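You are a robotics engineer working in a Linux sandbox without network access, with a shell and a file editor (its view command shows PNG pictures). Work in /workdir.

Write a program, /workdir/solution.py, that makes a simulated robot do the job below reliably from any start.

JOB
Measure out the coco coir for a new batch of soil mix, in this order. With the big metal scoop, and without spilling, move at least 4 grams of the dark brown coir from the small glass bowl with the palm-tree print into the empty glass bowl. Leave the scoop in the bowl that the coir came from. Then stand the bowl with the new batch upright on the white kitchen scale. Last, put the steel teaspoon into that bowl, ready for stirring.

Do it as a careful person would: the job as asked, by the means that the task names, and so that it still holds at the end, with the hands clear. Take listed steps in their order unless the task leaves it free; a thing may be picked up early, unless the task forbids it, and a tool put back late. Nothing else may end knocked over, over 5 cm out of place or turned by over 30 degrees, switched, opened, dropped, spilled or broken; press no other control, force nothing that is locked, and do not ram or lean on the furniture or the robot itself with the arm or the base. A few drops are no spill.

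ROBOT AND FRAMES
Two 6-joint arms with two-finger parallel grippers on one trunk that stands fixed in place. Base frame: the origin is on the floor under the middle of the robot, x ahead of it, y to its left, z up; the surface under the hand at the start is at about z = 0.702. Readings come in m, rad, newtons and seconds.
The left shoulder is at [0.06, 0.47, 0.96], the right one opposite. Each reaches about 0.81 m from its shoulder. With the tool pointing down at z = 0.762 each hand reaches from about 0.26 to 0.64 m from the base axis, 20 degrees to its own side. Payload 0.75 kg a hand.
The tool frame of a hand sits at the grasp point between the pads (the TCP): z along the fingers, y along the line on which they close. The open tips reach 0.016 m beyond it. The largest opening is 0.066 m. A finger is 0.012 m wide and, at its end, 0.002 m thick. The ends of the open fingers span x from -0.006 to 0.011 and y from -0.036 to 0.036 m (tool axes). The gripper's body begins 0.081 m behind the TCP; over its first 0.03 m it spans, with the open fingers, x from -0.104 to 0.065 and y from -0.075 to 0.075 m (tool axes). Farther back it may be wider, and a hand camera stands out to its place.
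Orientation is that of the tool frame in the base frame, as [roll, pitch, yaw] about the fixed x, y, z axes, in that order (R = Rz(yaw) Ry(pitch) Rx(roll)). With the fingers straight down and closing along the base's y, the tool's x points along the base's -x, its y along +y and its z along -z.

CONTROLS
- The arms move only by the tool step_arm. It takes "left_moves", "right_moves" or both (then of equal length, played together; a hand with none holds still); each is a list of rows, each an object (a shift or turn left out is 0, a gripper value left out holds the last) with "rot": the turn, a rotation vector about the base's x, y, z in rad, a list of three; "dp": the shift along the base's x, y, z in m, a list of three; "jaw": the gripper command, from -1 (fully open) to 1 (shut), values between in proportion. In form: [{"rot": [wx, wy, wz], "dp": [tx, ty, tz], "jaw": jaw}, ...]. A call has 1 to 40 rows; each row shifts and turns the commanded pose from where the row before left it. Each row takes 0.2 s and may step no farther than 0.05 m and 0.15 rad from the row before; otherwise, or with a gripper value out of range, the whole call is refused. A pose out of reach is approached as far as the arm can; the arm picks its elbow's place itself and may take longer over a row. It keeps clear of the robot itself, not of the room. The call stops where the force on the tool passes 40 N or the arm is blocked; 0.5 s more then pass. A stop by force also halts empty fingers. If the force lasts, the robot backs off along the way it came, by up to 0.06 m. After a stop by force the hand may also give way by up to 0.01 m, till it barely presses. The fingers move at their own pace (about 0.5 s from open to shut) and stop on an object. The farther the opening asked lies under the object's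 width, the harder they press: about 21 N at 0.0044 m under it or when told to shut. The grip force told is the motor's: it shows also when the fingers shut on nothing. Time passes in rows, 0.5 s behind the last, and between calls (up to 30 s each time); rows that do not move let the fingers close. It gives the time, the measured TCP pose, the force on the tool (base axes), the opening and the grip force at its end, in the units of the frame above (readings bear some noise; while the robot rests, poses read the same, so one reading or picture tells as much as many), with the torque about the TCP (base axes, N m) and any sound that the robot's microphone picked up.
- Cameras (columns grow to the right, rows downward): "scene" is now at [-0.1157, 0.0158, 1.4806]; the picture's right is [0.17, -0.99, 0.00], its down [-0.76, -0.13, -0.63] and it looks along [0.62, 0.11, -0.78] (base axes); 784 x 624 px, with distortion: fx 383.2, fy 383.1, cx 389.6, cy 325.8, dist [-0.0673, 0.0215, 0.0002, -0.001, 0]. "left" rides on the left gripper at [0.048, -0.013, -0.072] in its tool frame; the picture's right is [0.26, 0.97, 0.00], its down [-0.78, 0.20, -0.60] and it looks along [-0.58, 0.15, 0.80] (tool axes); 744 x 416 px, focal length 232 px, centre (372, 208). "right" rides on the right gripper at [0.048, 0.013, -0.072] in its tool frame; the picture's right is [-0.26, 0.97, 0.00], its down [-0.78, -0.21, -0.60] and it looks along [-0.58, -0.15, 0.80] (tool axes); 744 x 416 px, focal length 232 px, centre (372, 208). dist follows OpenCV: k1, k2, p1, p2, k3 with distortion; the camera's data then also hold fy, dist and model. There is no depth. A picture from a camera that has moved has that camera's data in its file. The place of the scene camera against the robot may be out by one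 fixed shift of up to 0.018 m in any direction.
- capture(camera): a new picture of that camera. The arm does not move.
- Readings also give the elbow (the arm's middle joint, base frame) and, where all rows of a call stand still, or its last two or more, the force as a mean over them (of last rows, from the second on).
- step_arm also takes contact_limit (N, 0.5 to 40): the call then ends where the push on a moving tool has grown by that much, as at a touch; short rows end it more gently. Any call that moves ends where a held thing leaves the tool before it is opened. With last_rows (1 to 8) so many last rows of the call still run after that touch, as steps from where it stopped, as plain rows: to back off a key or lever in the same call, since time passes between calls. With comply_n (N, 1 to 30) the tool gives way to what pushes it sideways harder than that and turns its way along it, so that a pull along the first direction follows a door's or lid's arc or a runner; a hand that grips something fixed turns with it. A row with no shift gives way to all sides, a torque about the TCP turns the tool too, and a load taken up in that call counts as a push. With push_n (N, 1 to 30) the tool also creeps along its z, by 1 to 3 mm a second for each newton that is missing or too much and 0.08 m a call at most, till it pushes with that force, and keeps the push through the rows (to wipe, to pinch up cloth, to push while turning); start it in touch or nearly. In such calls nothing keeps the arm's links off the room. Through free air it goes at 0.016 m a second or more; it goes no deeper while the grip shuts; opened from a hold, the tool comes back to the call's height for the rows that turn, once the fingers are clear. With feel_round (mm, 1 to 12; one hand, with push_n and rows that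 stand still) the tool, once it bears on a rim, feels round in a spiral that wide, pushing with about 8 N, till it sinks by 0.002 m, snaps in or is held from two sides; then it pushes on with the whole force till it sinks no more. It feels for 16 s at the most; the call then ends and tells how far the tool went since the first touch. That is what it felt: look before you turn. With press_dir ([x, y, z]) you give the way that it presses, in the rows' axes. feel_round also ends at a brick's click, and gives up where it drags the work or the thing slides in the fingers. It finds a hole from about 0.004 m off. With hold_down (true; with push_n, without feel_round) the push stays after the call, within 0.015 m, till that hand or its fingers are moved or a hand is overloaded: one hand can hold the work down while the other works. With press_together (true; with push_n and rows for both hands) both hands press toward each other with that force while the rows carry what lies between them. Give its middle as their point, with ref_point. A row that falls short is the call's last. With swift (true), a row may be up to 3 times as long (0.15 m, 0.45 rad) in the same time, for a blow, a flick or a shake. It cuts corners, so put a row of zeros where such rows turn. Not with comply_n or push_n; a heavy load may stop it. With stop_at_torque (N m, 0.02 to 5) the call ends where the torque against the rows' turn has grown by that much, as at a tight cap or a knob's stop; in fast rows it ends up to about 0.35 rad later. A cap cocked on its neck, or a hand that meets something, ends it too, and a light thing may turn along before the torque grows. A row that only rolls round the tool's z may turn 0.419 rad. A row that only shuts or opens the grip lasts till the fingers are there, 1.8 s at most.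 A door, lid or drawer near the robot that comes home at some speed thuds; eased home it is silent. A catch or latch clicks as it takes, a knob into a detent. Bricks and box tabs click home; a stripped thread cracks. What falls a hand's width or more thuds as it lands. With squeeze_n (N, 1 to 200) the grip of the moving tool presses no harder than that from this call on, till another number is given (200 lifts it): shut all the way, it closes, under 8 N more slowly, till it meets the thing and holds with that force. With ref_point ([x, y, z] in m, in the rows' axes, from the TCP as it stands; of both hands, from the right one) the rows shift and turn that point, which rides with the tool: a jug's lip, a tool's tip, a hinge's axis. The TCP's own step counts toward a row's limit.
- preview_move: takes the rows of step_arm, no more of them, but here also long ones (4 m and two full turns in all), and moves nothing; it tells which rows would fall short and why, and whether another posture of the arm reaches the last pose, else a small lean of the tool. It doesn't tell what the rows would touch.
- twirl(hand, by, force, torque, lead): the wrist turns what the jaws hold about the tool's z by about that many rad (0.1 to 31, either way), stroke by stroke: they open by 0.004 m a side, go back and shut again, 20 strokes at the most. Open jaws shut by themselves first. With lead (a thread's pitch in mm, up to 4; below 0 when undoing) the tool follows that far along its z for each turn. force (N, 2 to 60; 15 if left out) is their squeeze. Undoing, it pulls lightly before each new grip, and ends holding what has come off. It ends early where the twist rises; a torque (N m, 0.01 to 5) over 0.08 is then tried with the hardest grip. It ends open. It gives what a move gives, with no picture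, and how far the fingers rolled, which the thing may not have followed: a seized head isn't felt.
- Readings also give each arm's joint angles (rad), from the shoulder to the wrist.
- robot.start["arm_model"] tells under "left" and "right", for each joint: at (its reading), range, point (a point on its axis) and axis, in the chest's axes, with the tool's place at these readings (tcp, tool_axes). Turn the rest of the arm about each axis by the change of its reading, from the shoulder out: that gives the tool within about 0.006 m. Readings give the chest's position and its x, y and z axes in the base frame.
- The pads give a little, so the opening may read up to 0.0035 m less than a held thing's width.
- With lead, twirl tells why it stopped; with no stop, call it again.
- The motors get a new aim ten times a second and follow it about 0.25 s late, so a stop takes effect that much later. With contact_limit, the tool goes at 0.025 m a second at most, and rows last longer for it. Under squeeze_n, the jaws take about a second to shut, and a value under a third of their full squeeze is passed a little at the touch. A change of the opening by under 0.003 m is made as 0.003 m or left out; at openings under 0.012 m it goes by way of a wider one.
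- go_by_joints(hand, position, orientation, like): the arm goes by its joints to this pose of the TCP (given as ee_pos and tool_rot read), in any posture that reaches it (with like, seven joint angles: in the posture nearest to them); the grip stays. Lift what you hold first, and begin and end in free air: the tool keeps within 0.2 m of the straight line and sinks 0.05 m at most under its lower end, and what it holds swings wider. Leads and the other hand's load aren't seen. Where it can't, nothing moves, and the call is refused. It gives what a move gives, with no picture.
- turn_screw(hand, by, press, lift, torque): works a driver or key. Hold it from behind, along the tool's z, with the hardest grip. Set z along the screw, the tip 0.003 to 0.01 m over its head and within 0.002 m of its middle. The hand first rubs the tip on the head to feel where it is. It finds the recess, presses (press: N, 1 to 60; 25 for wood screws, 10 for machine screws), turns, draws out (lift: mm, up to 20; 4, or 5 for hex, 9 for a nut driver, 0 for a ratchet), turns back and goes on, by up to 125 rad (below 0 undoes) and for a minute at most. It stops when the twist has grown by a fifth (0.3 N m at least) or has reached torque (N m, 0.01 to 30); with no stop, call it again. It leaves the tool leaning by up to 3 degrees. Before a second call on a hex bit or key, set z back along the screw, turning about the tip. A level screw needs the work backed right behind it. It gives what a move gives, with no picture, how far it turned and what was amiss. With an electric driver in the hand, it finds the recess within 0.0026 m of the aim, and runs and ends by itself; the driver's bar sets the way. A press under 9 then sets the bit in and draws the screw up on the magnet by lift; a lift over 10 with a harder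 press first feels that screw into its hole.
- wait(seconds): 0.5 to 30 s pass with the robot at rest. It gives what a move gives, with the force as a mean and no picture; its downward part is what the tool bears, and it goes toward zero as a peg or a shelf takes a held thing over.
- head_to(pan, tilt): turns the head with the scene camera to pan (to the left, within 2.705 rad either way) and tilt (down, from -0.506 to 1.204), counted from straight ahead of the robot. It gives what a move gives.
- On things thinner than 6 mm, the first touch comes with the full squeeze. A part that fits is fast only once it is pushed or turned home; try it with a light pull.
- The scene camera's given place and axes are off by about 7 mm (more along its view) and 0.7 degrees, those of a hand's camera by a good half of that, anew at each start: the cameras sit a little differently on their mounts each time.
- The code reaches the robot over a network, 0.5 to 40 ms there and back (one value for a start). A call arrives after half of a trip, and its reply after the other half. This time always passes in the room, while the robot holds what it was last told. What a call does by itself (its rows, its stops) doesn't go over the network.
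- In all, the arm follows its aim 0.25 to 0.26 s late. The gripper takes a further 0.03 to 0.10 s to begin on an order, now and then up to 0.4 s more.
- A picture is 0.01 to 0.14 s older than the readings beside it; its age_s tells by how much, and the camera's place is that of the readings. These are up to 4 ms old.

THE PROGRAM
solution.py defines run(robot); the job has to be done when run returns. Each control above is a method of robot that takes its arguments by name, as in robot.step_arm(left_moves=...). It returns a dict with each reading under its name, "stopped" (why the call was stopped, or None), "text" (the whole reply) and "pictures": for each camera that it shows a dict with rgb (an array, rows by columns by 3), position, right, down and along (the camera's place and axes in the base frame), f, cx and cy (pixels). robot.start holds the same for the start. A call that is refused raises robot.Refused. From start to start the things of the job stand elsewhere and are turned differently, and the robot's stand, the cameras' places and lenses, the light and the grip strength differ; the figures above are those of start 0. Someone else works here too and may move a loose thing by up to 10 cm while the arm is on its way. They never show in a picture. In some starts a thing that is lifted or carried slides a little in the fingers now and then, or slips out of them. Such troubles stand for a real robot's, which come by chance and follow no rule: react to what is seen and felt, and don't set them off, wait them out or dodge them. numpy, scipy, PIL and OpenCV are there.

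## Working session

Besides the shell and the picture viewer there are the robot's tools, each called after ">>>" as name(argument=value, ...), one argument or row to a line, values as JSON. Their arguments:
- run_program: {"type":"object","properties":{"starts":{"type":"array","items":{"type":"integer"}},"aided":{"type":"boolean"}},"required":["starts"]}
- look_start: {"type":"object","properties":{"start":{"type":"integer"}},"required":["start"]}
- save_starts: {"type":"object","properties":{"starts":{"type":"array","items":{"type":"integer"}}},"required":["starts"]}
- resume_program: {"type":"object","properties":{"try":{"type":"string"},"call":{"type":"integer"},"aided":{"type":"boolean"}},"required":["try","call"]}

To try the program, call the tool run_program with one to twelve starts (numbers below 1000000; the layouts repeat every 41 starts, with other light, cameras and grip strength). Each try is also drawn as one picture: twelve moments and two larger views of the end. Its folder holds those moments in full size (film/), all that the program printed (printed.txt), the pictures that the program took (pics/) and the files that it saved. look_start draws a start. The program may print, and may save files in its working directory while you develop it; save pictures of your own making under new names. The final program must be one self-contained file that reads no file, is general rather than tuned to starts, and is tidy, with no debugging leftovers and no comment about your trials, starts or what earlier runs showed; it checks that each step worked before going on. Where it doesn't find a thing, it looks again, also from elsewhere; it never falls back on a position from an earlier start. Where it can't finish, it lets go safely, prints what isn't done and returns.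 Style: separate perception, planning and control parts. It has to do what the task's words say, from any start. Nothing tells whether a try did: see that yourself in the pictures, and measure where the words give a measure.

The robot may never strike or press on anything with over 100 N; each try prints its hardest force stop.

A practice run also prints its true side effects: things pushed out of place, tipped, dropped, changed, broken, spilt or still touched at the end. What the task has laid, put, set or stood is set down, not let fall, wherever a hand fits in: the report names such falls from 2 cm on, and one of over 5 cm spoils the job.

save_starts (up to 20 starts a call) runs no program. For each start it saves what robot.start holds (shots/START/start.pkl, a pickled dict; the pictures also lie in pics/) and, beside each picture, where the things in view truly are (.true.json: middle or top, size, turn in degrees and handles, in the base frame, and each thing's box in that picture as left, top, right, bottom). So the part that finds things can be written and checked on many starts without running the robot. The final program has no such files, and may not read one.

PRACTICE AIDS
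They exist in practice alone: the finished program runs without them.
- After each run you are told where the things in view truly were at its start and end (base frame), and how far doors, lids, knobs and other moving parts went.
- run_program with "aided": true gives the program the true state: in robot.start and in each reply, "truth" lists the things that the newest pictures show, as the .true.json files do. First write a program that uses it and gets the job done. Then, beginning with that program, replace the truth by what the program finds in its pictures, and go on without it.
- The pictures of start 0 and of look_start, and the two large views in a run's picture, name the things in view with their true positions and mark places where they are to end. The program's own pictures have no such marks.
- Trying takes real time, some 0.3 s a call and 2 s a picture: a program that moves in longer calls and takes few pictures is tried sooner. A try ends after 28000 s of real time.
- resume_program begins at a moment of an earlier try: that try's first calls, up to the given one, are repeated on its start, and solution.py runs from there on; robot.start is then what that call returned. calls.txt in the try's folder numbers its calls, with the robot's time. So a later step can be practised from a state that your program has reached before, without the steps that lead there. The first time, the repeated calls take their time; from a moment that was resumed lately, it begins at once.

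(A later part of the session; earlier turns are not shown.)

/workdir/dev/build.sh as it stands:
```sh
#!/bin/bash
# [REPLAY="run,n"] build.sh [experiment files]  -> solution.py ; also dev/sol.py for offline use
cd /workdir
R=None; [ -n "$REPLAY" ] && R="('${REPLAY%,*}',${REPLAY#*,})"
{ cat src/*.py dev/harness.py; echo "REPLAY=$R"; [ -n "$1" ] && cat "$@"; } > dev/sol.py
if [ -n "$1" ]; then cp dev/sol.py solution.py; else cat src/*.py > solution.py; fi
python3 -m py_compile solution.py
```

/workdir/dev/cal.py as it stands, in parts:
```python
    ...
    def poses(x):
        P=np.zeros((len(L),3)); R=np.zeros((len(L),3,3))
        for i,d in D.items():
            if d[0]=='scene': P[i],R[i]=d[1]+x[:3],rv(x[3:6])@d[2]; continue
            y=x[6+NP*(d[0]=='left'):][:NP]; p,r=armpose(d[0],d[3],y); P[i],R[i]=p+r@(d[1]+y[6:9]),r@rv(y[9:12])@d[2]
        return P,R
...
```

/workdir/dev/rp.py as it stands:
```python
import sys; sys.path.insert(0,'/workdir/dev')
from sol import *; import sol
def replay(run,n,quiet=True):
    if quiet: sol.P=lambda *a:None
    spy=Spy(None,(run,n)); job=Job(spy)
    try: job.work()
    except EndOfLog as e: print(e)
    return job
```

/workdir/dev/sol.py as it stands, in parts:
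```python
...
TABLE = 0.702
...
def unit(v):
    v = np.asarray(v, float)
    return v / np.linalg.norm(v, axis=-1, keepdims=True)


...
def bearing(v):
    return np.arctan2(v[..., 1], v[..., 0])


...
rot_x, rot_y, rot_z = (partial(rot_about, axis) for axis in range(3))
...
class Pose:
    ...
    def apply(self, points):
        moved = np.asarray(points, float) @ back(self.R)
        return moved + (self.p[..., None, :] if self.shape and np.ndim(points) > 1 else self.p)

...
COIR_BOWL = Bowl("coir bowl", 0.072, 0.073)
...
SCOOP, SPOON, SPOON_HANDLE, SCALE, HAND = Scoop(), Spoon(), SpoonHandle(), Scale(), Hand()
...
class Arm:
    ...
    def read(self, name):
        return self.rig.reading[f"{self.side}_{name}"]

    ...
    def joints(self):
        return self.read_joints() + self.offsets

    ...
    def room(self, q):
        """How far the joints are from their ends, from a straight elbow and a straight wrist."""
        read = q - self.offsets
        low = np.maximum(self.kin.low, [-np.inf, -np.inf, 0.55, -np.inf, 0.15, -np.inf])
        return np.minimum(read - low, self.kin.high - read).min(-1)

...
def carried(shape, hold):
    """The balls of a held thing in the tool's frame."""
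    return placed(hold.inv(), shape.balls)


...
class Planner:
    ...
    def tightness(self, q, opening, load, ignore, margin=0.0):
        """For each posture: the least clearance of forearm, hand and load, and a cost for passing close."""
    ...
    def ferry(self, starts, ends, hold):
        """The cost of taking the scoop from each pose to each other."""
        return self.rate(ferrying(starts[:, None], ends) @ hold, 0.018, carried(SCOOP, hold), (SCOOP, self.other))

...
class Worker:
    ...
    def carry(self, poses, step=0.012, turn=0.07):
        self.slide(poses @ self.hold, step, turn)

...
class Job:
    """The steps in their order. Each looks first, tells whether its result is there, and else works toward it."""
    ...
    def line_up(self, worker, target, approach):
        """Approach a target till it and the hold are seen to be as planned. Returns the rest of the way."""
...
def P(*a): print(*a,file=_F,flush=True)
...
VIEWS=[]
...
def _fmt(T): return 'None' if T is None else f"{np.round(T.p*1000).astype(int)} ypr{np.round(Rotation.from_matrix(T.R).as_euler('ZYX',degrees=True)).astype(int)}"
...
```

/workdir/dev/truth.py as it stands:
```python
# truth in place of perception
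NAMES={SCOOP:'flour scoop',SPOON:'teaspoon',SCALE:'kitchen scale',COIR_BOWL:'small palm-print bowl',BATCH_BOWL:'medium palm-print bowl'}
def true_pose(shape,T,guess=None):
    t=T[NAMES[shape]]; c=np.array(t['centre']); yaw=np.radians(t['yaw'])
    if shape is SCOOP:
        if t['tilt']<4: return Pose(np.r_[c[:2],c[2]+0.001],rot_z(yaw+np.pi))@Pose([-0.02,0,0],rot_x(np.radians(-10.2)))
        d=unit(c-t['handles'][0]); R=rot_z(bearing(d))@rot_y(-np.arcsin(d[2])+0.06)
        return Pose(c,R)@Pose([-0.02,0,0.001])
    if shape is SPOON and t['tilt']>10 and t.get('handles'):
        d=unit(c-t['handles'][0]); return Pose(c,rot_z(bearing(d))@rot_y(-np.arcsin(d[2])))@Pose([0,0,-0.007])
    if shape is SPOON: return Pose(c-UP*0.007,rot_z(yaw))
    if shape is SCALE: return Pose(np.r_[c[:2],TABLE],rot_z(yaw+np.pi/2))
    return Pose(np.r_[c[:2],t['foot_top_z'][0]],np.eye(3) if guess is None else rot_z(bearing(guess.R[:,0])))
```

>>> run_program(
  starts=[0,2,3,4,5,6],
  aided=true,
)

```text
start 0: the program ran to its end; ended at 489 s after 286 calls; force stops 0; side effects: none; picture: runs/018_start0/film.png
truly, at the start (base frame, m): flour scoop middle [0.262, -0.164, 0.723], turned 142.0 degrees; small palm-print bowl middle [0.46, -0.07, 0.738], turned -90.0 degrees; medium palm-print bowl middle [0.37, 0.1, 0.742], turned -90.0 degrees; kitchen scale pan top [0.338, 0.29, 0.72], turned -90.0 degrees; teaspoon middle [0.554, 0.096, 0.709], turned 19.0 degrees; kitchen scale tare button middle [0.234, 0.235, 0.721], slid to -0.0 (shut 0.0, open 0.002); kitchen scale middle [0.32, 0.29, 0.711], turned -90.0 degrees; small nursery pot middle [0.495, -0.27, 0.744], turned -90.0 degrees
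truly, at the end (base frame, m): flour scoop middle [0.416, -0.065, 0.787], turned 165.0 degrees; small palm-print bowl middle [0.463, -0.072, 0.738], turned -88.0 degrees; medium palm-print bowl middle [0.332, 0.29, 0.76], turned -95.0 degrees; kitchen scale pan top [0.338, 0.29, 0.72], turned -90.0 degrees; teaspoon middle [0.319, 0.321, 0.769], turned -36.0 degrees; wooden spoon middle [0.25, -0.55, 0.71], turned -90.0 degrees; plain glass tumbler middle [0.515, 0.475, 0.745], turned -20.0 degrees; measuring jug middle [0.5, -0.7, 0.774], turned -70.0 degrees; kitchen scale middle [0.32, 0.29, 0.711], turned -90.0 degrees; small nursery pot middle [0.495, -0.27, 0.744], turned -90.0 degrees
truly, parts that move: kitchen scale tare button slides from 0 (shut) to 2 (open) mm: -0 at the start, -0 to -0 on the way, -0 at the end; plant mister bottle trigger turns from 0 (shut) to 20 (open) degrees: -0 at the start, -0 to -0 on the way, -0 at the end
g=7.0

start 2: the program ran to its end; ended at 278 s after 166 calls; force stops 0; side effects: something was spilt; picture: runs/018_start2/film.png
truly, at the start (base frame, m): flour scoop middle [0.274, -0.307, 0.723], turned -84.0 degrees; small palm-print bowl middle [0.477, -0.197, 0.738], turned 114.0 degrees; medium palm-print bowl middle [0.391, -0.001, 0.742], turned 178.0 degrees; kitchen scale pan top [0.388, 0.19, 0.72], turned -90.0 degrees; teaspoon middle [0.53, 0.1, 0.709], turned -90.0 degrees; kitchen scale tare button middle [0.284, 0.135, 0.721], slid to -0.0 (shut 0.0, open 0.002); kitchen scale middle [0.37, 0.19, 0.711], turned -90.0 degrees; small nursery pot middle [0.545, -0.37, 0.744], turned -90.0 degrees; small flamingo bowl middle [0.66, 0.245, 0.738], turned -35.0 degrees;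 potted climbing plant middle [0.74, -0.32, 0.815], turned -90.0 degrees
truly, at the end (base frame, m): flour scoop middle [0.268, -0.307, 0.723], turned -84.0 degrees; small palm-print bowl middle [0.477, -0.197, 0.738], turned 114.0 degrees; medium palm-print bowl middle [0.391, -0.001, 0.742], turned 178.0 degrees; kitchen scale pan top [0.388, 0.19, 0.72], turned -90.0 degrees; teaspoon middle [0.53, 0.1, 0.709], turned -90.0 degrees; wooden spoon middle [0.3, -0.65, 0.71], turned -90.0 degrees; small nursery pot middle [0.545, -0.37, 0.744], turned -90.0 degrees; plain glass tumbler middle [0.565, 0.375, 0.745], turned -20.0 degrees
truly, parts that move: kitchen scale tare button slides from 0 (shut) to 2 (open) mm: -0 at the start, -0 to -0 on the way, -0 at the end
T: 115 the scoop can't be brought there
g=1.5 T: 119 the scoop can't be brought there
g=1.7 T: 123 the scoop can't be brought there
g=1.5 T: 127 the scoop can't be brought there
g=1.6 T: 131 the scoop can't be brought there
g=1.5 T: 135 the scoop can't be brought there
g=1.6 T: 139 the scoop can't be brought there
g=1.7 T: 143 the scoop can't be brought there
g=1.6 T: 147 the scoop can't be brought there
g=1.6 T: 151 the scoop can't be brought there
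g=1.6 T: 155 the scoop can't be brought there
g=1.5 T: 159 the scoop can't be brought there
Stopped, since the scoop can't be brought there. Not done: moving the coir into the empty bowl; leaving the scoop in the coir bowl; standing the batch on the scale; putting the teaspoon in.

start 3: the program ran to its end; ended at 391 s after 204 calls; force stops 0; side effects: spilled 4 ml or g; something was spilt; picture: runs/018_start3/film.png
truly, at the start (base frame, m): flour scoop middle [0.33, -0.227, 0.723], turned -124.0 degrees; small palm-print bowl middle [0.51, -0.12, 0.738], turned -90.0 degrees; medium palm-print bowl middle [0.42, 0.05, 0.742], turned -90.0 degrees; kitchen scale pan top [0.388, 0.24, 0.72], turned -90.0 degrees; teaspoon middle [0.606, 0.088, 0.709], turned 127.0 degrees; kitchen scale tare button middle [0.284, 0.185, 0.721], slid to -0.0 (shut 0.0, open 0.002); kitchen scale middle [0.37, 0.24, 0.711], turned -90.0 degrees; small nursery pot middle [0.545, -0.32, 0.744], turned -90.0 degrees
truly, at the end (base frame, m): flour scoop middle [0.307, -0.28, 0.723], turned -124.0 degrees; small palm-print bowl middle [0.51, -0.12, 0.738], turned -90.0 degrees; medium palm-print bowl middle [0.419, 0.051, 0.742], turned -90.0 degrees; kitchen scale pan top [0.388, 0.24, 0.72], turned -90.0 degrees; teaspoon middle [0.606, 0.088, 0.709], turned 127.0 degrees; wooden spoon middle [0.3, -0.6, 0.71], turned -90.0 degrees; plain glass tumbler middle [0.565, 0.425, 0.745], turned -20.0 degrees; small nursery pot middle [0.545, -0.32, 0.744], turned -90.0 degrees; measuring jug middle [0.55, -0.75, 0.774], turned -70.0 degrees; kitchen scale middle [0.37, 0.24, 0.711], turned -90.0 degrees
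truly, parts that move: kitchen scale tare button slides from 0 (shut) to 2 (open) mm: -0 at the start, -0 to -0 on the way, -0 at the end
T: 69 the scoop isn't where it was
g=6.7 T: 193 the scoop can't be brought there
g=7.2 T: 197 the scoop can't be brought there
T: 197 the scoop can't be brought there
T: 197 the scoop can't be brought there
T: 197 the scoop can't be brought there
T: 197 the scoop can't be brought there
T: 197 the scoop can't be brought there
T: 197 the scoop can't be brought there
T: 197 the scoop can't be brought there
T: 197 the scoop can't be brought there
T: 197 the scoop can't be brought there
T: 197 the scoop can't be brought there
T: 197 the scoop can't be brought there
Stopped, since the scoop can't be brought there. Not done: leaving the scoop in the coir bowl; standing the batch on the scale; putting the teaspoon in.

start 4: the program ran to its end; ended at 859 s after 504 calls; force stops 0; side effects: none; picture: runs/018_start4/film.png
truly, at the start (base frame, m): flour scoop middle [0.263, -0.176, 0.723], turned 87.0 degrees; small palm-print bowl middle [0.46, -0.152, 0.738], turned 120.0 degrees; medium palm-print bowl middle [0.381, 0.055, 0.742], turned -2.0 degrees; kitchen scale pan top [0.388, 0.24, 0.72], turned -90.0 degrees; teaspoon middle [0.588, 0.11, 0.709], turned -135.0 degrees; kitchen scale middle [0.37, 0.24, 0.711], turned -90.0 degrees; kitchen scale tare button middle [0.284, 0.185, 0.721], slid to -0.0 (shut 0.0, open 0.002); small nursery pot middle [0.545, -0.32, 0.744], turned -90.0 degrees; plain glass tumbler middle [0.565, 0.425, 0.745], turned -20.0 degrees; small flamingo bowl middle [0.66, 0.295, 0.738], turned -35.0 degrees
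truly, at the end (base frame, m): flour scoop middle [0.421, -0.147, 0.787], turned 166.0 degrees; small palm-print bowl middle [0.467, -0.157, 0.738], turned 123.0 degrees; medium palm-print bowl middle [0.385, 0.241, 0.76], turned 1.0 degrees; kitchen scale pan top [0.388, 0.24, 0.72], turned -90.0 degrees; teaspoon middle [0.371, 0.247, 0.76], turned 1.0 degrees; wooden spoon middle [0.3, -0.6, 0.71], turned -90.0 degrees; plain glass tumbler middle [0.565, 0.425, 0.745], turned -20.0 degrees; measuring jug middle [0.55, -0.75, 0.774], turned -70.0 degrees; small nursery pot middle [0.545, -0.32, 0.744], turned -90.0 degrees
truly, parts that move: kitchen scale tare button slides from 0 (shut) to 2 (open) mm: -0 at the start, -0 to -0 on the way, -0 at the end; left table drawer slides from 0 (shut) to 300 (open) mm: 0 at the start, 0 to 0 on the way, 0 at the end
g=6.8 g=8.4 T: 280 the teaspoon isn't in the fingers
T: 303 the left arm stopped: stopped in row 3 (left hand): the force on the t
T: 325 the left arm stopped: stopped in row 4 (left hand): the force on the t
T: 348 the teaspoon isn't in the fingers
T: 371 the left arm stopped: stopped in row 1 (left hand): the force on the t
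T: 393 the left arm stopped: stopped in row 3 (left hand): the force on the t
T: 416 the teaspoon isn't in the fingers
T: 439 the left arm stopped: stopped in row 3 (left hand): the force on the t

start 5: the program ran to its end; ended at 271 s after 147 calls; force stops 0; side effects: spilled 13 ml or g; something was spilt; picture: runs/018_start5/film.png
truly, at the start (base frame, m): flour scoop middle [0.235, -0.21, 0.723], turned -124.0 degrees; small palm-print bowl middle [0.46, -0.17, 0.738], turned -90.0 degrees; medium palm-print bowl middle [0.37, 0.0, 0.742], turned -90.0 degrees; kitchen scale pan top [0.338, 0.19, 0.72], turned -90.0 degrees; teaspoon middle [0.578, 0.045, 0.709], turned 21.0 degrees; kitchen scale tare button middle [0.234, 0.135, 0.721], slid to -0.0 (shut 0.0, open 0.002); kitchen scale middle [0.32, 0.19, 0.711], turned -90.0 degrees; small nursery pot middle [0.495, -0.37, 0.744], turned -90.0 degrees
truly, at the end (base frame, m): flour scoop middle [0.304, -0.238, 0.724], turned -95.0 degrees; small palm-print bowl middle [0.461, -0.172, 0.738], turned -89.0 degrees; medium palm-print bowl middle [0.37, 0.0, 0.742], turned -90.0 degrees; kitchen scale pan top [0.338, 0.19, 0.72], turned -90.0 degrees; teaspoon middle [0.578, 0.045, 0.709], turned 21.0 degrees; small nursery pot middle [0.495, -0.37, 0.744], turned -90.0 degrees; plain glass tumbler middle [0.515, 0.375, 0.745], turned -20.0 degrees; wooden spoon middle [0.25, -0.65, 0.71], turned -90.0 degrees
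truly, parts that move: kitchen scale tare button slides from 0 (shut) to 2 (open) mm: -0 at the start, -0 to -0 on the way, -0 at the end
T: 140 the scoop can't be brought there
T: 141 the scoop can't be brought there
T: 141 the scoop can't be brought there
T: 141 the scoop can't be brought there
T: 141 the scoop can't be brought there
T: 141 the scoop can't be brought there
T: 141 the scoop can't be brought there
T: 141 the scoop can't be brought there
T: 141 the scoop can't be brought there
T: 141 the scoop can't be brought there
T: 141 the scoop can't be brought there
Stopped, since the scoop can't be brought there. Not done: moving the coir into the empty bowl; leaving the scoop in the coir bowl; standing the batch on the scale; putting the teaspoon in.

start 6: the program ran to its end; ended at 218 s after 114 calls; force stops 0; side effects: spilled 14 ml or g; something was spilt; picture: runs/018_start6/film.png
truly, at the start (base frame, m): flour scoop middle [0.319, -0.161, 0.723], turned 96.0 degrees; small palm-print bowl middle [0.46, -0.12, 0.738], turned -90.0 degrees; medium palm-print bowl middle [0.37, 0.05, 0.742], turned -90.0 degrees; kitchen scale pan top [0.338, 0.24, 0.72], turned -90.0 degrees; teaspoon middle [0.531, 0.095, 0.709], turned -58.0 degrees; kitchen scale middle [0.32, 0.24, 0.711], turned -90.0 degrees; small flamingo bowl middle [0.61, 0.295, 0.738], turned -35.0 degrees; small nursery pot middle [0.495, -0.32, 0.744], turned -90.0 degrees; plain glass tumbler middle [0.515, 0.425, 0.745], turned -20.0 degrees; potted climbing plant middle [0.69, -0.27, 0.815], turned -90.0 degrees
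truly, at the end (base frame, m): flour scoop middle [0.322, -0.159, 0.723], turned 95.0 degrees; small palm-print bowl middle [0.46, -0.12, 0.738], turned -89.0 degrees; medium palm-print bowl middle [0.37, 0.05, 0.742], turned -90.0 degrees; kitchen scale pan top [0.338, 0.24, 0.72], turned -90.0 degrees; teaspoon middle [0.531, 0.095, 0.709], turned -58.0 degrees; plain glass tumbler middle [0.515, 0.425, 0.745], turned -20.0 degrees; wooden spoon middle [0.25, -0.6, 0.71], turned -90.0 degrees; small nursery pot middle [0.495, -0.32, 0.744], turned -90.0 degrees; measuring jug middle [0.5, -0.75, 0.774], turned -70.0 degrees
truly, parts that move: kitchen scale tare button slides from 0 (shut) to 2 (open) mm: -0 at the start, -0 to -0 on the way, -0 at the end
T: 109 the scoop can't be brought there
T: 109 the scoop can't be brought there
T: 109 the scoop can't be brought there
T: 109 the scoop can't be brought there
T: 109 the scoop can't be brought there
T: 109 the scoop can't be brought there
T: 109 the scoop can't be brought there
T: 109 the scoop can't be brought there
T: 109 the scoop can't be brought there
T: 109 the scoop can't be brought there
T: 109 the scoop can't be brought there
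T: 109 the scoop can't be brought there
Stopped, since the scoop can't be brought there. Not done: moving the coir into the empty bowl; leaving the scoop in the coir bowl; standing the batch on the scale; putting the teaspoon in.
```

```bash
cd /workdir; cat runs/018_start0/out.txt | cut -c1-190; for s in 2 6; do echo == $s; grep -v "^\[.*fill\|TROUBLE" runs/018_start$s/out.txt | head -24| cut -c1-190; done
```

```text
[0 v0 t0] survey
   #0 find scale v0-16 [326 289 702] ypr[-1  0  0] ev 0.57/743 other 0.27/859  2.0s
   #1 find batch bowl v0-16 [374  98 701] ypr[0 0 0] ev 0.49/839 other 0.13/1040  1.3s
   #2 find coir bowl v0-16 [462 -74 702] ypr[0 0 0] ev 0.41/1061 other 0.33/664  1.2s
   #3 find scoop v0-16 [ 245 -153  726] ypr[-39  -1 -11] ev 0.59/922 other 0.20/1166  7.2s
   #4 find teaspoon v0-16 [559  92 702] ypr[18  0  0] ev 0.44/1069 other 0.22/1004  3.2s
[54 v17 t84] fill
[54 v17 t84] inspect scoop
   #5 locate scoop v17-19 [ 245 -154  727] ypr[-39  -1 -11] ev 0.64/328 other 0.27/336 moved [ 1 -1  1] 0deg 0.6s
[61 v20 t115] take scoop
[61 v20 t115] grasp scoop
   #6 locate scoop v20-21 [ 243 -153  726] ypr[-38  -1 -11] ev 0.70/87 other 0.60/75 moved [-2  1 -1] 1deg 0.4s
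   MOVED 71 flour scoop [0.262, -0.164, 0.723] 142.0 -> [0.261, -0.166, 0.723] 142.0 tilt 3
   -> right open 0.0047 planned [ 60 -36  14] ypr[-180    0 -175] err [-0.217 -0.63  -1.108]
[75 v22 t137] release
   MOVED 76 flour scoop [0.364, -0.174, 0.723] 91.0 -> [0.362, -0.174, 0.723] 91.0 tilt 22
   MOVED 77 flour scoop [0.362, -0.174, 0.723] 91.0 -> [0.362, -0.174, 0.723] 91.0 tilt 21
[77 v22 t140] fill
[77 v22 t140] inspect scoop
   #7 locate scoop v22-24 [ 359 -154  727] ypr[-90   0  12] ev 0.55/337 other 0.28/300 moved [-6  2  0] 12deg 0.6s
[85 v25 t149] take scoop
[85 v25 t149] grasp scoop
   #8 locate scoop v25-26 [ 359 -154  727] ypr[-91   0  10] ev 0.57/110 other 0.31/100 moved [-1 -1  0] 2deg 0.4s
   MOVED 99 flour scoop [0.362, -0.174, 0.723] 91.0 -> [0.36, -0.176, 0.723] 92.0 tilt 22
   -> right open 0.016 planned [-15   0   0] ypr[  -3  -10 -165] err [ 4.42  -2.283 -2.568]
[100 v27 t166] move_load
[104 v27 t173] check_hold coir bowl
   #9 in_hand scoop v27-30 [388  -3 825] ypr[-43  -8  -1] ev 0.57/228 other - moved [ 2 -3 -1] 2deg 0.3s
   held scoop open 0.016 F [ 5.  9. -5.] hold [-14   0  -2] ypr[  -4  -11 -165] ([0.403, -0.013, 0.825], 15)
   #10 locate coir bowl v27-30 [461 -73 702] ypr[0 0 0] ev 0.50/111 other 0.10/111 moved [-1  1  0] 0deg 0.1s
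[123 v31 t215] check_hold batch bowl
   #11 in_hand scoop v31-34 [285  48 831] ypr[30 -9 -1] ev 0.49/247 other - moved [1 1 0] 1deg 0.3s
   held scoop open 0.0156 F [-2. -3.  1.] hold [-14  -1  -2] ypr[  -5  -12 -164] ([0.3, 0.061, 0.831], 14)
   #12 locate batch bowl v31-34 [374  98 701] ypr[0 0 0] ev 0.57/168 other 0.08/85 moved [1 0 0] 0deg 0.1s
[142 v35 t257] fill
[142 v35 t257] grams_in_batch
   #13 locate batch bowl v35-36 [374  98 701] ypr[0 0 0] ev 0.64/151 other 0.14/135 moved [0 0 0] 0deg 0.1s
   grams 7.0191
[146 v37 t262] leave_scoop
[151 v37 t270] check_hold coir bowl
   #14 in_hand scoop v37-40 [359 -43 821] ypr[-15  -9  -1] ev 0.54/240 other - moved [-1  0  0] 2deg 0.3s
   held scoop open 0.0156 F [-2. -1.  2.] hold [-14  -1  -3] ypr[  -4  -13 -163] ([0.378, -0.044, 0.82], 15)
   #15 locate coir bowl v37-40 [463 -73 702] ypr[0 0 0] ev 0.58/103 other 0.10/100 moved [1 0 0] 0deg 0.1s
   MOVED 167 small palm-print bowl [0.46, -0.071, 0.738] -90.0 -> [0.463, -0.072, 0.738] -88.0 tilt 0
[167 v41 t305] release
   MOVED 168 flour scoop [0.419, -0.063, 0.787] 164.0 -> [0.419, -0.063, 0.787] 164.0 tilt 32
   MOVED 169 flour scoop [0.419, -0.063, 0.787] 164.0 -> [0.416, -0.064, 0.787] 164.0 tilt 36
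[169 v41 t308] leave_scoop
[169 v41 t308] inspect scoop
   MOVED 170 flour scoop [0.416, -0.064, 0.787] 164.0 -> [0.416, -0.065, 0.787] 164.0 tilt 38
   MOVED 174 flour scoop [0.416, -0.065, 0.787] 164.0 -> [0.416, -0.065, 0.787] 164.0 tilt 39
   #16 locate scoop v41-43 [399 -65 800] ypr[-16  36   3] ev 0.38/260 other 0.22/228 moved [-6 -2 -2] 10deg 0.9s
   #17 locate coir bowl v41-43 [465 -75 702] ypr[0 0 0] ev 0.45/182 other 0.13/175 moved [ 2 -2  0] 0deg 0.1s
[177 v44 t316] weigh
[177 v44 t316] inspect batch bowl
   #18 locate batch bowl v44-46 [374  98 701] ypr[0 0 0] ev 0.56/280 other 0.09/196 moved [0 0 0] 0deg 0.2s
   #19 locate scale v44-46 [327 290 702] ypr[-1  0  0] ev 0.67/194 other 0.36/224 moved [0 1 0] 0deg 0.2s
[185 v47 t334] grasp batch bowl
   #20 locate batch bowl v47-48 [374  98 701] ypr[0 0 0] ev 0.45/129 other 0.14/71 moved [0 0 0] 0deg 0.1s
   MOVED 196 medium palm-print bowl [0.37, 0.1, 0.742] -90.0 -> [0.367, 0.104, 0.744] -95.0 tilt 2
   -> left open 0.0043 planned [57 57 67] ypr[ 135    0 -168] err [-0.395 -1.955 -0.247]
[198 v49 t350] check_hold scale
   #21 in_hand batch bowl v49-52 [379 107 738] ypr[-3 -6  4] ev 0.61/217 other - moved [ -2   6 -10] 7deg 0.2s
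   held batch bowl open 0.0035 F [ 8. -7. -9.] hold [57 53 68] ypr[ 138   -1 -161] ([0.369, 0.106, 0.783], 5)
   #22 locate scale v49-52 [327 290 702] ypr[-1  0  0] ev 0.69/181 other 0.39/211 moved [0 0 0] 0deg 0.2s
[211 v53 t373] check_hold scale
   MOVED 215 flour scoop [0.416, -0.065, 0.787] 165.0 -> [0.416, -0.065, 0.787] 165.0 tilt 40
   #23 in_hand batch bowl v53-56 [348 288 749] ypr[-4  0 -1] ev 0.54/246 other - moved [-1  1  2] 1deg 0.2s
   held batch bowl open 0.0035 F [-5.  0. -1.] hold [58 53 67] ypr[ 139   -2 -162] ([0.341, 0.289, 0.793], 1)
   #24 locate scale v53-56 [326 290 702] ypr[-1  0  0] ev 0.61/294 other 0.29/323 moved [-1  0  0] 0deg 0.2s
[226 v57 t397] release
   MOVED 227 medium palm-print bowl [0.334, 0.291, 0.762] -95.0 -> [0.332, 0.29, 0.76] -95.0 tilt 0
[228 v57 t399] weigh
[228 v57 t399] inspect batch bowl
   #25 locate batch bowl v57-59 [338 288 720] ypr[-3  0  0] ev 0.58/190 other 0.07/170 moved [-3 -2  2] 1deg 0.2s
   #26 locate scale v57-59 [327 289 702] ypr[-1  0  0] ev 0.54/186 other 0.26/175 moved [ 1 -1  0] 0deg 0.2s
[236 v60 t409] add_spoon
[236 v60 t409] inspect teaspoon
   #27 locate teaspoon v60-62 [558  92 702] ypr[18 -1  0] ev 0.53/270 other 0.22/242 moved [-1  0  0] 0deg 0.3s
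   #28 locate batch bowl v60-62 [347 295 702] ypr[-3  0  0] ev 0.50/96 other 0.16/68 moved [  9   6 -18] 0deg 0.1s
[243 v63 t419] take teaspoon
[243 v63 t419] grasp teaspoon
   #29 locate teaspoon v63-64 [558  93 702] ypr[18 -1  0] ev 0.54/95 other 0.15/69 moved [0 1 0] 0deg 0.2s
   MOVED 256 teaspoon [0.554, 0.096, 0.709] 19.0 -> [0.554, 0.097, 0.71] 9.0 tilt 26
   -> left open 0.0055 planned [-13   1  21] ypr[-177   27 -174] err [-0.491  0.301  1.734]
[261 v65 t445] check_hold batch bowl
   held teaspoon open 0.002 F [ 4. -2. -3.] hold [-14   1  22] ypr[-178   27 -174] ([0.321, 0.322, 0.854], 94)
   #30 locate batch bowl v65-68 [342 293 702] ypr[-3  0  0] ev 0.27/325 other 0.08/328 moved [-4 -2  0] 0deg 0.2s
   MOVED 275 flour scoop [0.416, -0.065, 0.787] 165.0 -> [0.416, -0.065, 0.787] 165.0 tilt 41
[275 v69 t473] release
   MOVED 276 teaspoon [0.318, 0.318, 0.769] -35.0 -> [0.317, 0.322, 0.77] -36.0 tilt 41
[277 v69 t475] add_spoon
[277 v69 t475] inspect teaspoon
   MOVED 282 teaspoon [0.317, 0.322, 0.77] -36.0 -> [0.317, 0.322, 0.769] -36.0 tilt 40
   #31 locate teaspoon v69-71 [323 324 761] ypr[-34  36  10] ev 0.58/162 other 0.34/156 moved [4 5 2] 11deg 0.3s
   #32 locate batch bowl v69-71 [343 292 702] ypr[-3  0  0] ev 0.36/229 other 0.08/178 moved [ 0 -1  0] 0deg 0.1s
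   MOVED 286 teaspoon [0.318, 0.321, 0.769] -36.0 -> [0.319, 0.321, 0.769] -36.0 tilt 39
== 2
[0 v0 t0] survey
   #0 find scale v0-16 [365 189 703] ypr[0 0 0] ev 0.57/857 other 0.27/914  1.9s
   #1 find batch bowl v0-16 [386  -2 702] ypr[0 0 0] ev 0.43/821 other 0.50/12  1.3s
   #2 find coir bowl v0-16 [ 471 -198  702] ypr[0 0 0] ev 0.37/919 other 0.28/836  1.2s
   #3 find scoop v0-16 [ 271 -328  727] ypr[ 96   1 -10] ev 0.55/1061 other 0.23/1123  7.5s
   #4 find teaspoon v0-16 [524  99 702] ypr[-89   0   1] ev 0.43/1054 other 0.18/968  3.4s
[54 v17 t85] inspect scoop
   #5 locate scoop v17-19 [ 271 -330  727] ypr[ 96   0 -10] ev 0.56/354 other 0.23/343 moved [ 0 -1  0] 1deg 0.5s
[61 v20 t116] take scoop
[61 v20 t116] grasp scoop
   #6 locate scoop v20-21 [ 271 -329  726] ypr[95  2 -9] ev 0.60/158 other 0.28/114 moved [ 0  1 -2] 3deg 0.4s
   -> right open 0.0155 planned [-15   0   0] ypr[  -3  -10 -165] err [ 2.667 -0.732 -1.049]
[74 v22 t136] move_load
[79 v22 t150] check_hold coir bowl
   #7 in_hand scoop v22-25 [ 419 -111  827] ypr[-59  -7  -3] ev 0.51/242 other - moved [ 1 -4  0] 4deg 0.3s
   held scoop open 0.0153 F [ 5.  5. -8.] hold [-16   1  -3] ypr[  -5  -12 -162] ([0.436, -0.127, 0.826], 12)
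   #8 locate coir bowl v22-25 [ 471 -196  702] ypr[0 0 0] ev 0.40/129 other 0.12/167 moved [0 2 0] 0deg 0.1s
[99 v26 t193] check_hold batch bowl
   #9 in_hand scoop v26-29 [296  51 830] ypr[-28  -1   0] ev 0.47/230 other - moved [ 0  1 -5] 10deg 0.3s
   held scoop open 0.0151 F [ 2. 11. -6.] hold [-15   1  -3] ypr[  -6  -21 -161] ([0.32, 0.043, 0.827], 11)
   #10 locate batch bowl v26-29 [387  -2 701] ypr[0 0 0] ev 0.58/179 other 0.12/125 moved [1 0 0] 0deg 0.1s
[115 v30 t228] grams_in_batch
   #11 locate batch bowl v30-31 [387  -2 702] ypr[0 0 0] ev 0.39/141 other 0.08/120 moved [0 0 1] 0deg 0.1s
   grams 1.47895
== 6
[0 v0 t0] survey
   #0 find scale v0-16 [321 238 703] ypr[0 0 0] ev 0.55/857 other 0.27/877  1.8s
   #1 find batch bowl v0-16 [370  47 701] ypr[0 0 0] ev 0.47/837 other 0.15/80  1.4s
   #2 find coir bowl v0-16 [ 459 -124  702] ypr[0 0 0] ev 0.35/1054 other 0.28/735  1.4s
   #3 find scoop v0-16 [ 313 -144  726] ypr[-84   0 -10] ev 0.56/943 other 0.24/1023  7.8s
   #4 find teaspoon v0-16 [531  90 702] ypr[-57   0   1] ev 0.46/1079 other 0.22/1025  3.1s
[54 v17 t86] inspect scoop
   #5 locate scoop v17-19 [ 313 -142  726] ypr[-85  -2  -9] ev 0.58/369 other 0.25/358 moved [0 2 1] 2deg 0.5s
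[61 v20 t118] take scoop
[61 v20 t118] grasp scoop
   #6 locate scoop v20-21 [ 314 -142  726] ypr[-86  -1  -8] ev 0.57/139 other 0.23/126 moved [ 1  0 -1] 2deg 0.4s
   MOVED 72 flour scoop [0.319, -0.161, 0.723] 96.0 -> [0.32, -0.168, 0.723] 98.0 tilt 0
   -> right open 0.014 planned [-12   0   0] ypr[   0    0 -165] err [ 6.173 -1.862 -4.409]
[74 v22 t135] move_load
[78 v22 t142] check_hold coir bowl
   #7 in_hand scoop v22-25 [393 -55 832] ypr[-42  -8  -3] ev 0.54/246 other - moved [ 7 -8  2] 5deg 0.3s
   held scoop open 0.014 F [ 4.  4. -7.] hold [-17   0  -6] ypr[  -2   -3 -162] ([0.41, -0.064, 0.831], 13)
   #8 locate coir bowl v22-25 [ 458 -123  701] ypr[0 0 0] ev 0.34/139 other 0.09/102 moved [0 1 0] 0deg 0.1s
   MOVED 94 small palm-print bowl [0.46, -0.12, 0.738] -90.0 -> [0.456, -0.117, 0.743] -89.0 tilt 8
   MOVED 95 small palm-print bowl [0.456, -0.117, 0.743] -89.0 -> [0.46, -0.12, 0.738] -89.0 tilt 0
[99 v26 t188] check_hold batch bowl
   #9 in_hand scoop v26-29 [277  -8 827] ypr[34  2  2] ev 0.48/228 other - moved [ 0  2 -7] 12deg 0.3s
   held scoop open 0.0139 F [ 5.  7. -8.] hold [-15   1  -6] ypr[  -6  -14 -164] ([0.294, 0.008, 0.825], 14)
   #10 locate batch bowl v26-29 [370  47 701] ypr[0 0 0] ev 0.55/180 other 0.04/47 moved [1 0 0] 0deg 0.1s
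```

```bash
cd /workdir; export OMP_NUM_THREADS=1 OPENBLAS_NUM_THREADS=1; cat > dev/d1.py <<'E'
from rp import *
for run,n in (('018_start6',109),('018_start5',141),('018_start2',119),('018_start3',197)):
    job=replay(run,n); w=job.right; pl=w.plan; here=job.poses[SCOOP]; print(run,'hold',sol._fmt(w.hold),'here',sol._fmt(here),'q',w.arm.joints(),'room',w.arm.room(w.arm.joints()), 'low',w.arm.kin.low,w.arm.kin.high)
    print(' tight',pl.tightness(w.arm.joints(),0.018,carried(SCOOP,w.hold),(SCOOP,pl.other)))
    for f in (pl.strokes,pl.pours,pl.beddings):
        ways,c=f(w.hold); fc=pl.ferry(here[None],ways[:,0],w.hold)[0]; print(' ',f.__name__,np.degrees(bearing(ways[:,0].R[...,0])).round(),c,fc)
    sol.VIEWS.clear()
E
python3 dev/d1.py 2>&1 | grep -v "^T:\|^g=" | cut -c1-330
```

```text
Stopped, since the scoop can't be brought there. Not done: moving the coir into the empty bowl; leaving the scoop in the coir bowl; standing the batch on the scale; putting the teaspoon in.
end of log
018_start6 hold [-15   1  -6] ypr[  -6  -14 -164] here [277  -8 827] ypr[34  2  2] q [ 1.095  0.497  1.749  0.271  0.561 -2.769] room 0.33154260897992405 low [-3.054 -1.815  0.035 -3.054 -1.833 -3.054] [3.054 1.222 3.107 3.054 2.199 3.054]
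 tight (np.float64(0.015387868736816865), np.float64(0.13836393789549406))
  strokes [-30. -45. -60. -15.   0. 180.] [inf inf inf inf inf inf] [0.413 0.504 0.702 0.577 1.155   inf]
  pours [ 90. 105.  75.  -0. -15. 120.  15.  60.] [0.161 0.339 0.436 0.722 0.737 0.787 0.864 1.403] [inf inf inf inf inf inf inf inf]
  beddings [ 180. -165. -150. -135. -120. -105.  -90.  -75.  -60.  -45.  -30.  -15.    0.   15.   30.   45.   60.   75.   90.  105.  120.  135.  150.  165.] [  inf   inf   inf   inf   inf   inf   inf   inf 1.998 1.398 0.976 0.996 1.542   inf   inf   inf   inf   inf   inf   inf 7.591   inf   inf   inf] [  inf   inf   inf   inf   
Stopped, since the scoop can't be brought there. Not done: moving the coir into the empty bowl; leaving the scoop in the coir bowl; standing the batch on the scale; putting the teaspoon in.
end of log
018_start5 hold [-16  -2  -1] ypr[  -3  -26 -174] here [387 -93 838] ypr[-45 -10   0] q [ 1.124  0.736  1.339 -0.66   1.287 -0.942] room 0.48734310448323503 low [-3.054 -1.815  0.035 -3.054 -1.833 -3.054] [3.054 1.222 3.107 3.054 2.199 3.054]
 tight (np.float64(0.03992492955535426), np.float64(0.0))
  strokes [-45. -30. -60. -15.  75.  90.] [  inf   inf   inf   inf 2.071 5.343] [0.003 0.061 0.304 0.589   inf   inf]
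  pours [ 120.   90.  105.  135.  180. -165. -150. -135.] [0.146 0.16  0.166 0.735   inf   inf   inf   inf] [inf inf inf inf inf inf inf inf]
  beddings [ 180. -165. -150. -135. -120. -105.  -90.  -75.  -60.  -45.  -30.  -15.    0.   15.   30.   45.   60.   75.   90.  105.  120.  135.  150.  165.] [  inf   inf   inf   inf   inf   inf   inf   inf 1.778 1.189 1.035 1.331 1.305   inf   inf   inf 1.237 2.058 4.46  5.405 5.984   inf   inf   inf] [  inf   inf   inf   inf   
end of log
018_start2 hold [-15   1  -3] ypr[  -6  -21 -161] here [299  53 838] ypr[-30  -9   1] q [ 1.371  0.858  1.126 -0.71   1.12  -0.912] room 0.3693901998859137 low [-3.054 -1.815  0.035 -3.054 -1.833 -3.054] [3.054 1.222 3.107 3.054 2.199 3.054]
 tight (np.float64(0.006348619930857131), np.float64(0.7095414020742861))
  strokes [-60. -45. -75.  60.  75. 105.] [  inf   inf   inf 2.582 5.341 7.272] [0.759 0.763 0.995   inf   inf   inf]
  pours [ 105.   75.   90.   60.  120. -180. -150. -165.] [0.144 0.156 0.167 0.437 0.545   inf   inf   inf] [inf inf inf inf inf inf inf inf]
  beddings [ 180. -165. -150. -135. -120. -105.  -90.  -75.  -60.  -45.  -30.  -15.    0.   15.   30.   45.   60.   75.   90.  105.  120.  135.  150.  165.] [  inf   inf   inf   inf   inf   inf   inf 1.866 1.427 1.105 0.893 1.283   inf   inf   inf 1.695 2.124 3.981 5.172 5.256 7.081   inf   inf   inf] [  inf   inf   inf   inf   
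Stopped, since the scoop can't be brought there. Not done: leaving the scoop in the coir bowl; standing the batch on the scale; putting the teaspoon in.
end of log
018_start3 hold [-17   1  -5] ypr[  -8  -25 -161] here [319  81 830] ypr[-16  -9   1] q [ 1.352  0.897  1.097 -0.783  1.008 -1.073] room 0.3314349419036584 low [-3.054 -1.815  0.035 -3.054 -1.833 -3.054] [3.054 1.222 3.107 3.054 2.199 3.054]
 tight (np.float64(-0.008861673411283948), np.float64(1.1658502023385184))
  strokes [ -30.  -45. -180. -165. -120. -105.] [inf inf inf inf inf inf] [inf inf inf inf inf inf]
  pours [  90.   75.   60.  105. -180. -165. -150. -135.] [0.162 0.313 0.45  0.579   inf   inf   inf   inf] [inf inf inf inf inf inf inf inf]
  beddings [-180. -165. -150. -135. -120. -105.  -90.  -75.  -60.  -45.  -30.  -15.   -0.   15.   30.   45.   60.   75.   90.  105.  120.  135.  150.  165.] [  inf   inf   inf   inf   inf   inf   inf   inf   inf 1.405 0.986 0.776   inf   inf   inf   inf   inf   inf   inf   inf   inf   inf   inf   inf] [inf inf inf inf inf inf in
```

```bash
cd /workdir; export OMP_NUM_THREADS=1 OPENBLAS_NUM_THREADS=1; cat dev/calls.py; sed -n '88,97p' runs/018_start6/calls.txt | cut -c1-150; for s in 3 5; do grep "in_hand\|held\|->\|palm" runs/018_start$s/out.txt | head -20| cut -c1-190; done; grep "in_hand\|held\|->.*open\|palm" runs/018_start4/out.txt | head -14| cut -c1-190
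cat > dev/x1.py <<'E'
def _ml(self):
    w=self.right
    stroke=self.line_up(w,COIR_BOWL,partial(self.poise,w.plan.strokes))
    B=self.poses[COIR_BOWL]; T=self.rig.robot.truth; off=B.p-np.r_[T[NAMES[COIR_BOWL]]['centre'][:2],TABLE]; Rh=rot_z(bearing(stroke[0].R[:,0]))
    for k in range(stroke.shape[0]):
        w.carry(stroke[k],0.005 if k>4 else 0.01,0.04 if k>4 else 0.07)
        t=T[NAMES[SCOOP]]; b=T[NAMES[COIR_BOWL]]; c=np.array(t['centre'])+off; d=unit(np.array(t['centre'])-t['handles'][0])
        now=self.poses[SCOOP]; pit=lambda R:np.degrees(-np.arcsin(R[2,0]))
        P(k,'plan pitch',round(pit(stroke[k].R)),'tip',np.round((stroke[k].apply(SCOOP.TIP)-B.p)@Rh*1000),'| read-plan tip',np.round((now.apply(SCOOP.TIP)-stroke[k].apply(SCOOP.TIP))@Rh*1000),'pitch',round(pit(now.R)-pit(stroke[k].R),1),
          '| true-read mid',np.round((c-now.apply(SCOOP.MIDDLE))@Rh*1000),'pitch',round(np.degrees(-np.arcsin(d[2]))-pit(now.R),1),'| bowl',np.round((np.array(b['centre'])+off-B.p)@Rh*1000),b['tilt'],'F',np.round(w.arm.read('contact_force')@Rh))
    raise EndOfLog
Job.move_load=_ml
_run1=run
def run(robot):
    try: _run1(robot)
    except EndOfLog: pass
E
REPLAY=018_start6,91 dev/build.sh dev/truth.py dev/trace.py dev/x1.py
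```

```text
import sys; sys.path.insert(0,'/workdir/dev')
from sol import *
D=pickle=_=None
import pickle
D=pickle.load(open(f'/workdir/runs/{sys.argv[1]}/log.pkl','rb')); names=sys.argv[4:] 
for n in range(int(sys.argv[2]),min(int(sys.argv[3]),len(D['calls']))+1):
    name,kw,r=D['calls'][n-1]; side='left' if 'left_moves' in kw else 'right' if 'right_moves' in kw else None
    s=f"{n} {name} {kw.get('camera','')}"
    if side:
        T=Pose(r[side+'_ee_pos'],Rotation.from_euler('xyz',r[side+'_tool_rot']).as_matrix())
        s+=f"{side[0]}x{len(kw[side+'_moves'])} t{r['clock']:.0f} {T.p} z{T.R[:,2].round(2)} F{np.round(r[side+'_contact_force'])} o{r[side+'_opening']} q{np.delete(r[side+'_joint angles'],2)[[2,4]].round(2)} {(r['stopped'] or '')[:14]}"
    for t in r.get('truth') or []:
        if any(k in t['name'] for k in names) and 'centre' in t and name!='capture':
            s+=f" | {t['centre']} {t.get('yaw')} {t.get('tilt')}"
            if side and t.get('handles'): d=T.R.T@unit(np.array(t['centre'])-t['handles'][0]); s+=f" pitch {np.degrees(np.arcsin(d[2])):.0f} in{(T.inv().apply(t['handles'][0])*1000).round()}"
    if name not in('wait',): print(s)
88 157.5 s capture
89 159.1 s step_arm
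90 159.8 s step_arm
91 160.6 s step_arm
92 161.3 s step_arm
93 166.5 s step_arm
94 175.0 s step_arm
95 177.7 s step_arm
96 185.5 s step_arm
97 186.2 s step_arm
   MOVED 63 flour scoop [0.33, -0.227, 0.723] -124.0 -> [0.32, -0.252, 0.723] -124.0 tilt 0
   MOVED 64 flour scoop [0.32, -0.252, 0.723] -124.0 -> [0.308, -0.279, 0.723] -124.0 tilt 0
   MOVED 91 flour scoop [0.308, -0.279, 0.723] -124.0 -> [0.31, -0.274, 0.723] -122.0 tilt 0
   -> right open 0.0156 planned [-12   0   0] ypr[   0    0 -165] err [ 3.516  0.632 -0.107]
   #9 in_hand scoop v27-30 [464 -33 824] ypr[-58  -7  -1] ev 0.45/145 other - moved [ 5 -5 -1] 4deg 0.3s
   held scoop open 0.0154 F [ 8. 10. -6.] hold [-16   0   0] ypr[  -2   -3 -165] ([0.476, -0.05, 0.824], 14)
   #11 in_hand scoop v31-34 [322  82 832] ypr[-12   2  -1] ev 0.52/205 other - moved [ 2  2 -6] 12deg 0.3s
   held scoop open 0.015 F [ 1.  1. -4.] hold [-16   0  -1] ypr[  -5  -15 -163] ([0.343, 0.078, 0.829], 11)
   #13 in_hand scoop v35-38 [329   3 831] ypr[31 -8 -1] ev 0.46/298 other - moved [-1  0  2] 2deg 0.3s
   held scoop open 0.015 F [-2. -4.  3.] hold [-16   0  -4] ypr[  -7  -17 -162] ([0.345, 0.015, 0.831], 15)
   #16 in_hand scoop v41-44 [435 -40 824] ypr[-44  -8   0] ev 0.49/231 other - moved [ 0 -1  0] 2deg 0.3s
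   held scoop open 0.0149 F [ 4.  6. -4.] hold [-16   1  -5] ypr[  -7  -18 -162] ([0.451, -0.055, 0.824], 16)
   #18 in_hand scoop v45-48 [320  81 826] ypr[-14  -3   0] ev 0.47/274 other - moved [ 2  1 -4] 7deg 0.3s
   held scoop open 0.0146 F [ -2. -10.   2.] hold [-17   1  -5] ypr[  -8  -25 -161] ([0.34, 0.077, 0.824], 12)
   MOVED 202 flour scoop [0.306, -0.28, 0.725] -123.0 -> [0.307, -0.28, 0.723] -124.0 tilt 0
   -> right open 0.0029 planned [ 60 -36  14] ypr[180   0 170] err [-4.332  0.842 -1.217]
   MOVED 78 flour scoop [0.304, -0.247, 0.723] -90.0 -> [0.302, -0.247, 0.723] -90.0 tilt 1
   MOVED 79 flour scoop [0.302, -0.247, 0.723] -90.0 -> [0.302, -0.247, 0.723] -90.0 tilt 0
   -> right open 0.0172 planned [-15   0   0] ypr[  -3  -10 -165] err [ 0.669 -2.448  0.073]
   #9 in_hand scoop v27-30 [388 -95 819] ypr[-41   6  10] ev 0.53/259 other - moved [ 3 -1 -9] 19deg 0.3s
   held scoop open 0.0167 F [-2. -4.  1.] hold [-16  -2   0] ypr[  -3  -25 -174] ([0.406, -0.107, 0.815], 22)
   #11 in_hand scoop v31-34 [385 -92 822] ypr[-45  -9  -1] ev 0.61/237 other - moved [0 0 1] 1deg 0.3s
   held scoop open 0.0167 F [-4. -7.  1.] hold [-16  -2  -1] ypr[  -3  -26 -174] ([0.403, -0.106, 0.822], 14)
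   MOVED 145 flour scoop [0.3, -0.242, 0.742] -90.0 -> [0.304, -0.239, 0.724] -94.0 tilt 17
   MOVED 146 flour scoop [0.304, -0.239, 0.724] -94.0 -> [0.304, -0.239, 0.724] -94.0 tilt 16
   MOVED 147 flour scoop [0.304, -0.239, 0.724] -94.0 -> [0.304, -0.238, 0.724] -95.0 tilt 15
   -> right open 0.0154 planned [-15   0   0] ypr[  0 -10 180] err [ 7.977 -1.344 -4.173]
   #7 in_hand scoop v22-25 [393 -85 828] ypr[-44  -8   1] ev 0.57/221 other - moved [ 6 -6  0] 2deg 0.3s
   held scoop open 0.0154 F [ 6. 10. -5.] hold [-15  -1  -4] ypr[ -1 -13 179] ([0.408, -0.096, 0.826], 16)
   #9 in_hand scoop v26-29 [293   2 832] ypr[ 29 -10   2] ev 0.47/218 other - moved [-1 -2 -2] 2deg 0.3s
   held scoop open 0.0151 F [ 1.  2. -5.] hold [-13   0  -3] ypr[  0 -13 177] ([0.311, 0.017, 0.833], 16)
   #12 in_hand scoop v32-35 [372 -95 822] ypr[-30  -8   0] ev 0.53/218 other - moved [2 0 2] 2deg 0.3s
   held scoop open 0.0147 F [-1. -3.  0.] hold [-15   0  -5] ypr[  1 -15 177] ([0.391, -0.102, 0.821], 14)
   MOVED 144 small palm-print bowl [0.46, -0.153, 0.738] 120.0 -> [0.463, -0.154, 0.738] 121.0 tilt 0
   #14 in_hand scoop v36-39 [310 -20 831] ypr[45 -7  1] ev 0.52/235 other - moved [ 0 -1  0] 3deg 0.3s
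   held scoop open 0.0145 F [-2. -5.  1.] hold [-14   0  -7] ypr[  1 -17 175] ([0.324, -0.001, 0.829], 15)
   #17 in_hand scoop v42-45 [ 363 -127  823] ypr[-15 -10   1] ev 0.55/224 other - moved [ 2  0 -1] 1deg 0.2s
   held scoop open 0.0144 F [ 4.  7. -6.] hold [-16   0  -6] ypr[  1 -18 175] ([0.382, -0.129, 0.822], 16)
   MOVED 187 small palm-print bowl [0.463, -0.154, 0.738] 121.0 -> [0.467, -0.157, 0.738] 123.0 tilt 0
   MOVED 217 medium palm-print bowl [0.381, 0.055, 0.742] -2.0 -> [0.385, 0.055, 0.744] 1.0 tilt 2
```

>>> resume_program(
  try="018_start6",
  call=91,
  aided=true,
)

```text
start 6: the program ran to its end; ended at 214 s after 19 calls; force stops 0; side effects: spilled 17 ml or g; scoop is still touched; something was spilt; picture: runs/019_start6/film.png
truly, at the start (base frame, m): flour scoop middle [0.319, -0.161, 0.723], turned 96.0 degrees; small palm-print bowl middle [0.46, -0.12, 0.738], turned -90.0 degrees; medium palm-print bowl middle [0.37, 0.05, 0.742], turned -90.0 degrees; kitchen scale pan top [0.338, 0.24, 0.72], turned -90.0 degrees; teaspoon middle [0.531, 0.095, 0.709], turned -58.0 degrees; kitchen scale middle [0.32, 0.24, 0.711], turned -90.0 degrees; small flamingo bowl middle [0.61, 0.295, 0.738], turned -35.0 degrees; small nursery pot middle [0.495, -0.32, 0.744], turned -90.0 degrees; plain glass tumbler middle [0.515, 0.425, 0.745], turned -20.0 degrees; potted climbing plant middle [0.69, -0.27, 0.815], turned -90.0 degrees
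truly, at the end (base frame, m): flour scoop middle [0.4, -0.062, 0.802], turned 140.0 degrees; small palm-print bowl middle [0.46, -0.12, 0.738], turned -89.0 degrees; medium palm-print bowl middle [0.37, 0.05, 0.742], turned -90.0 degrees; kitchen scale pan top [0.338, 0.24, 0.72], turned -90.0 degrees; teaspoon middle [0.531, 0.095, 0.709], turned -58.0 degrees; kitchen scale tare button middle [0.234, 0.185, 0.721], slid to -0.0 (shut 0.0, open 0.002); kitchen scale middle [0.32, 0.24, 0.711], turned -90.0 degrees; small nursery pot middle [0.495, -0.32, 0.744], turned -90.0 degrees; potted climbing plant middle [0.69, -0.27, 0.815], turned -90.0 degrees; plain glass tumbler middle [0.515, 0.425, 0.745], turned -20.0 degrees; small flamingo bowl middle [0.61, 0.295, 0.738], turned -35.0 degrees; big palm-print bowl middle [0.8, -0.006, 0.758], turned -90.0 degrees
truly, parts that move: kitchen scale tare button slides from 0 (shut) to 2 (open) mm: -0 at the start, -0 to -0 on the way, -0 at the end
```

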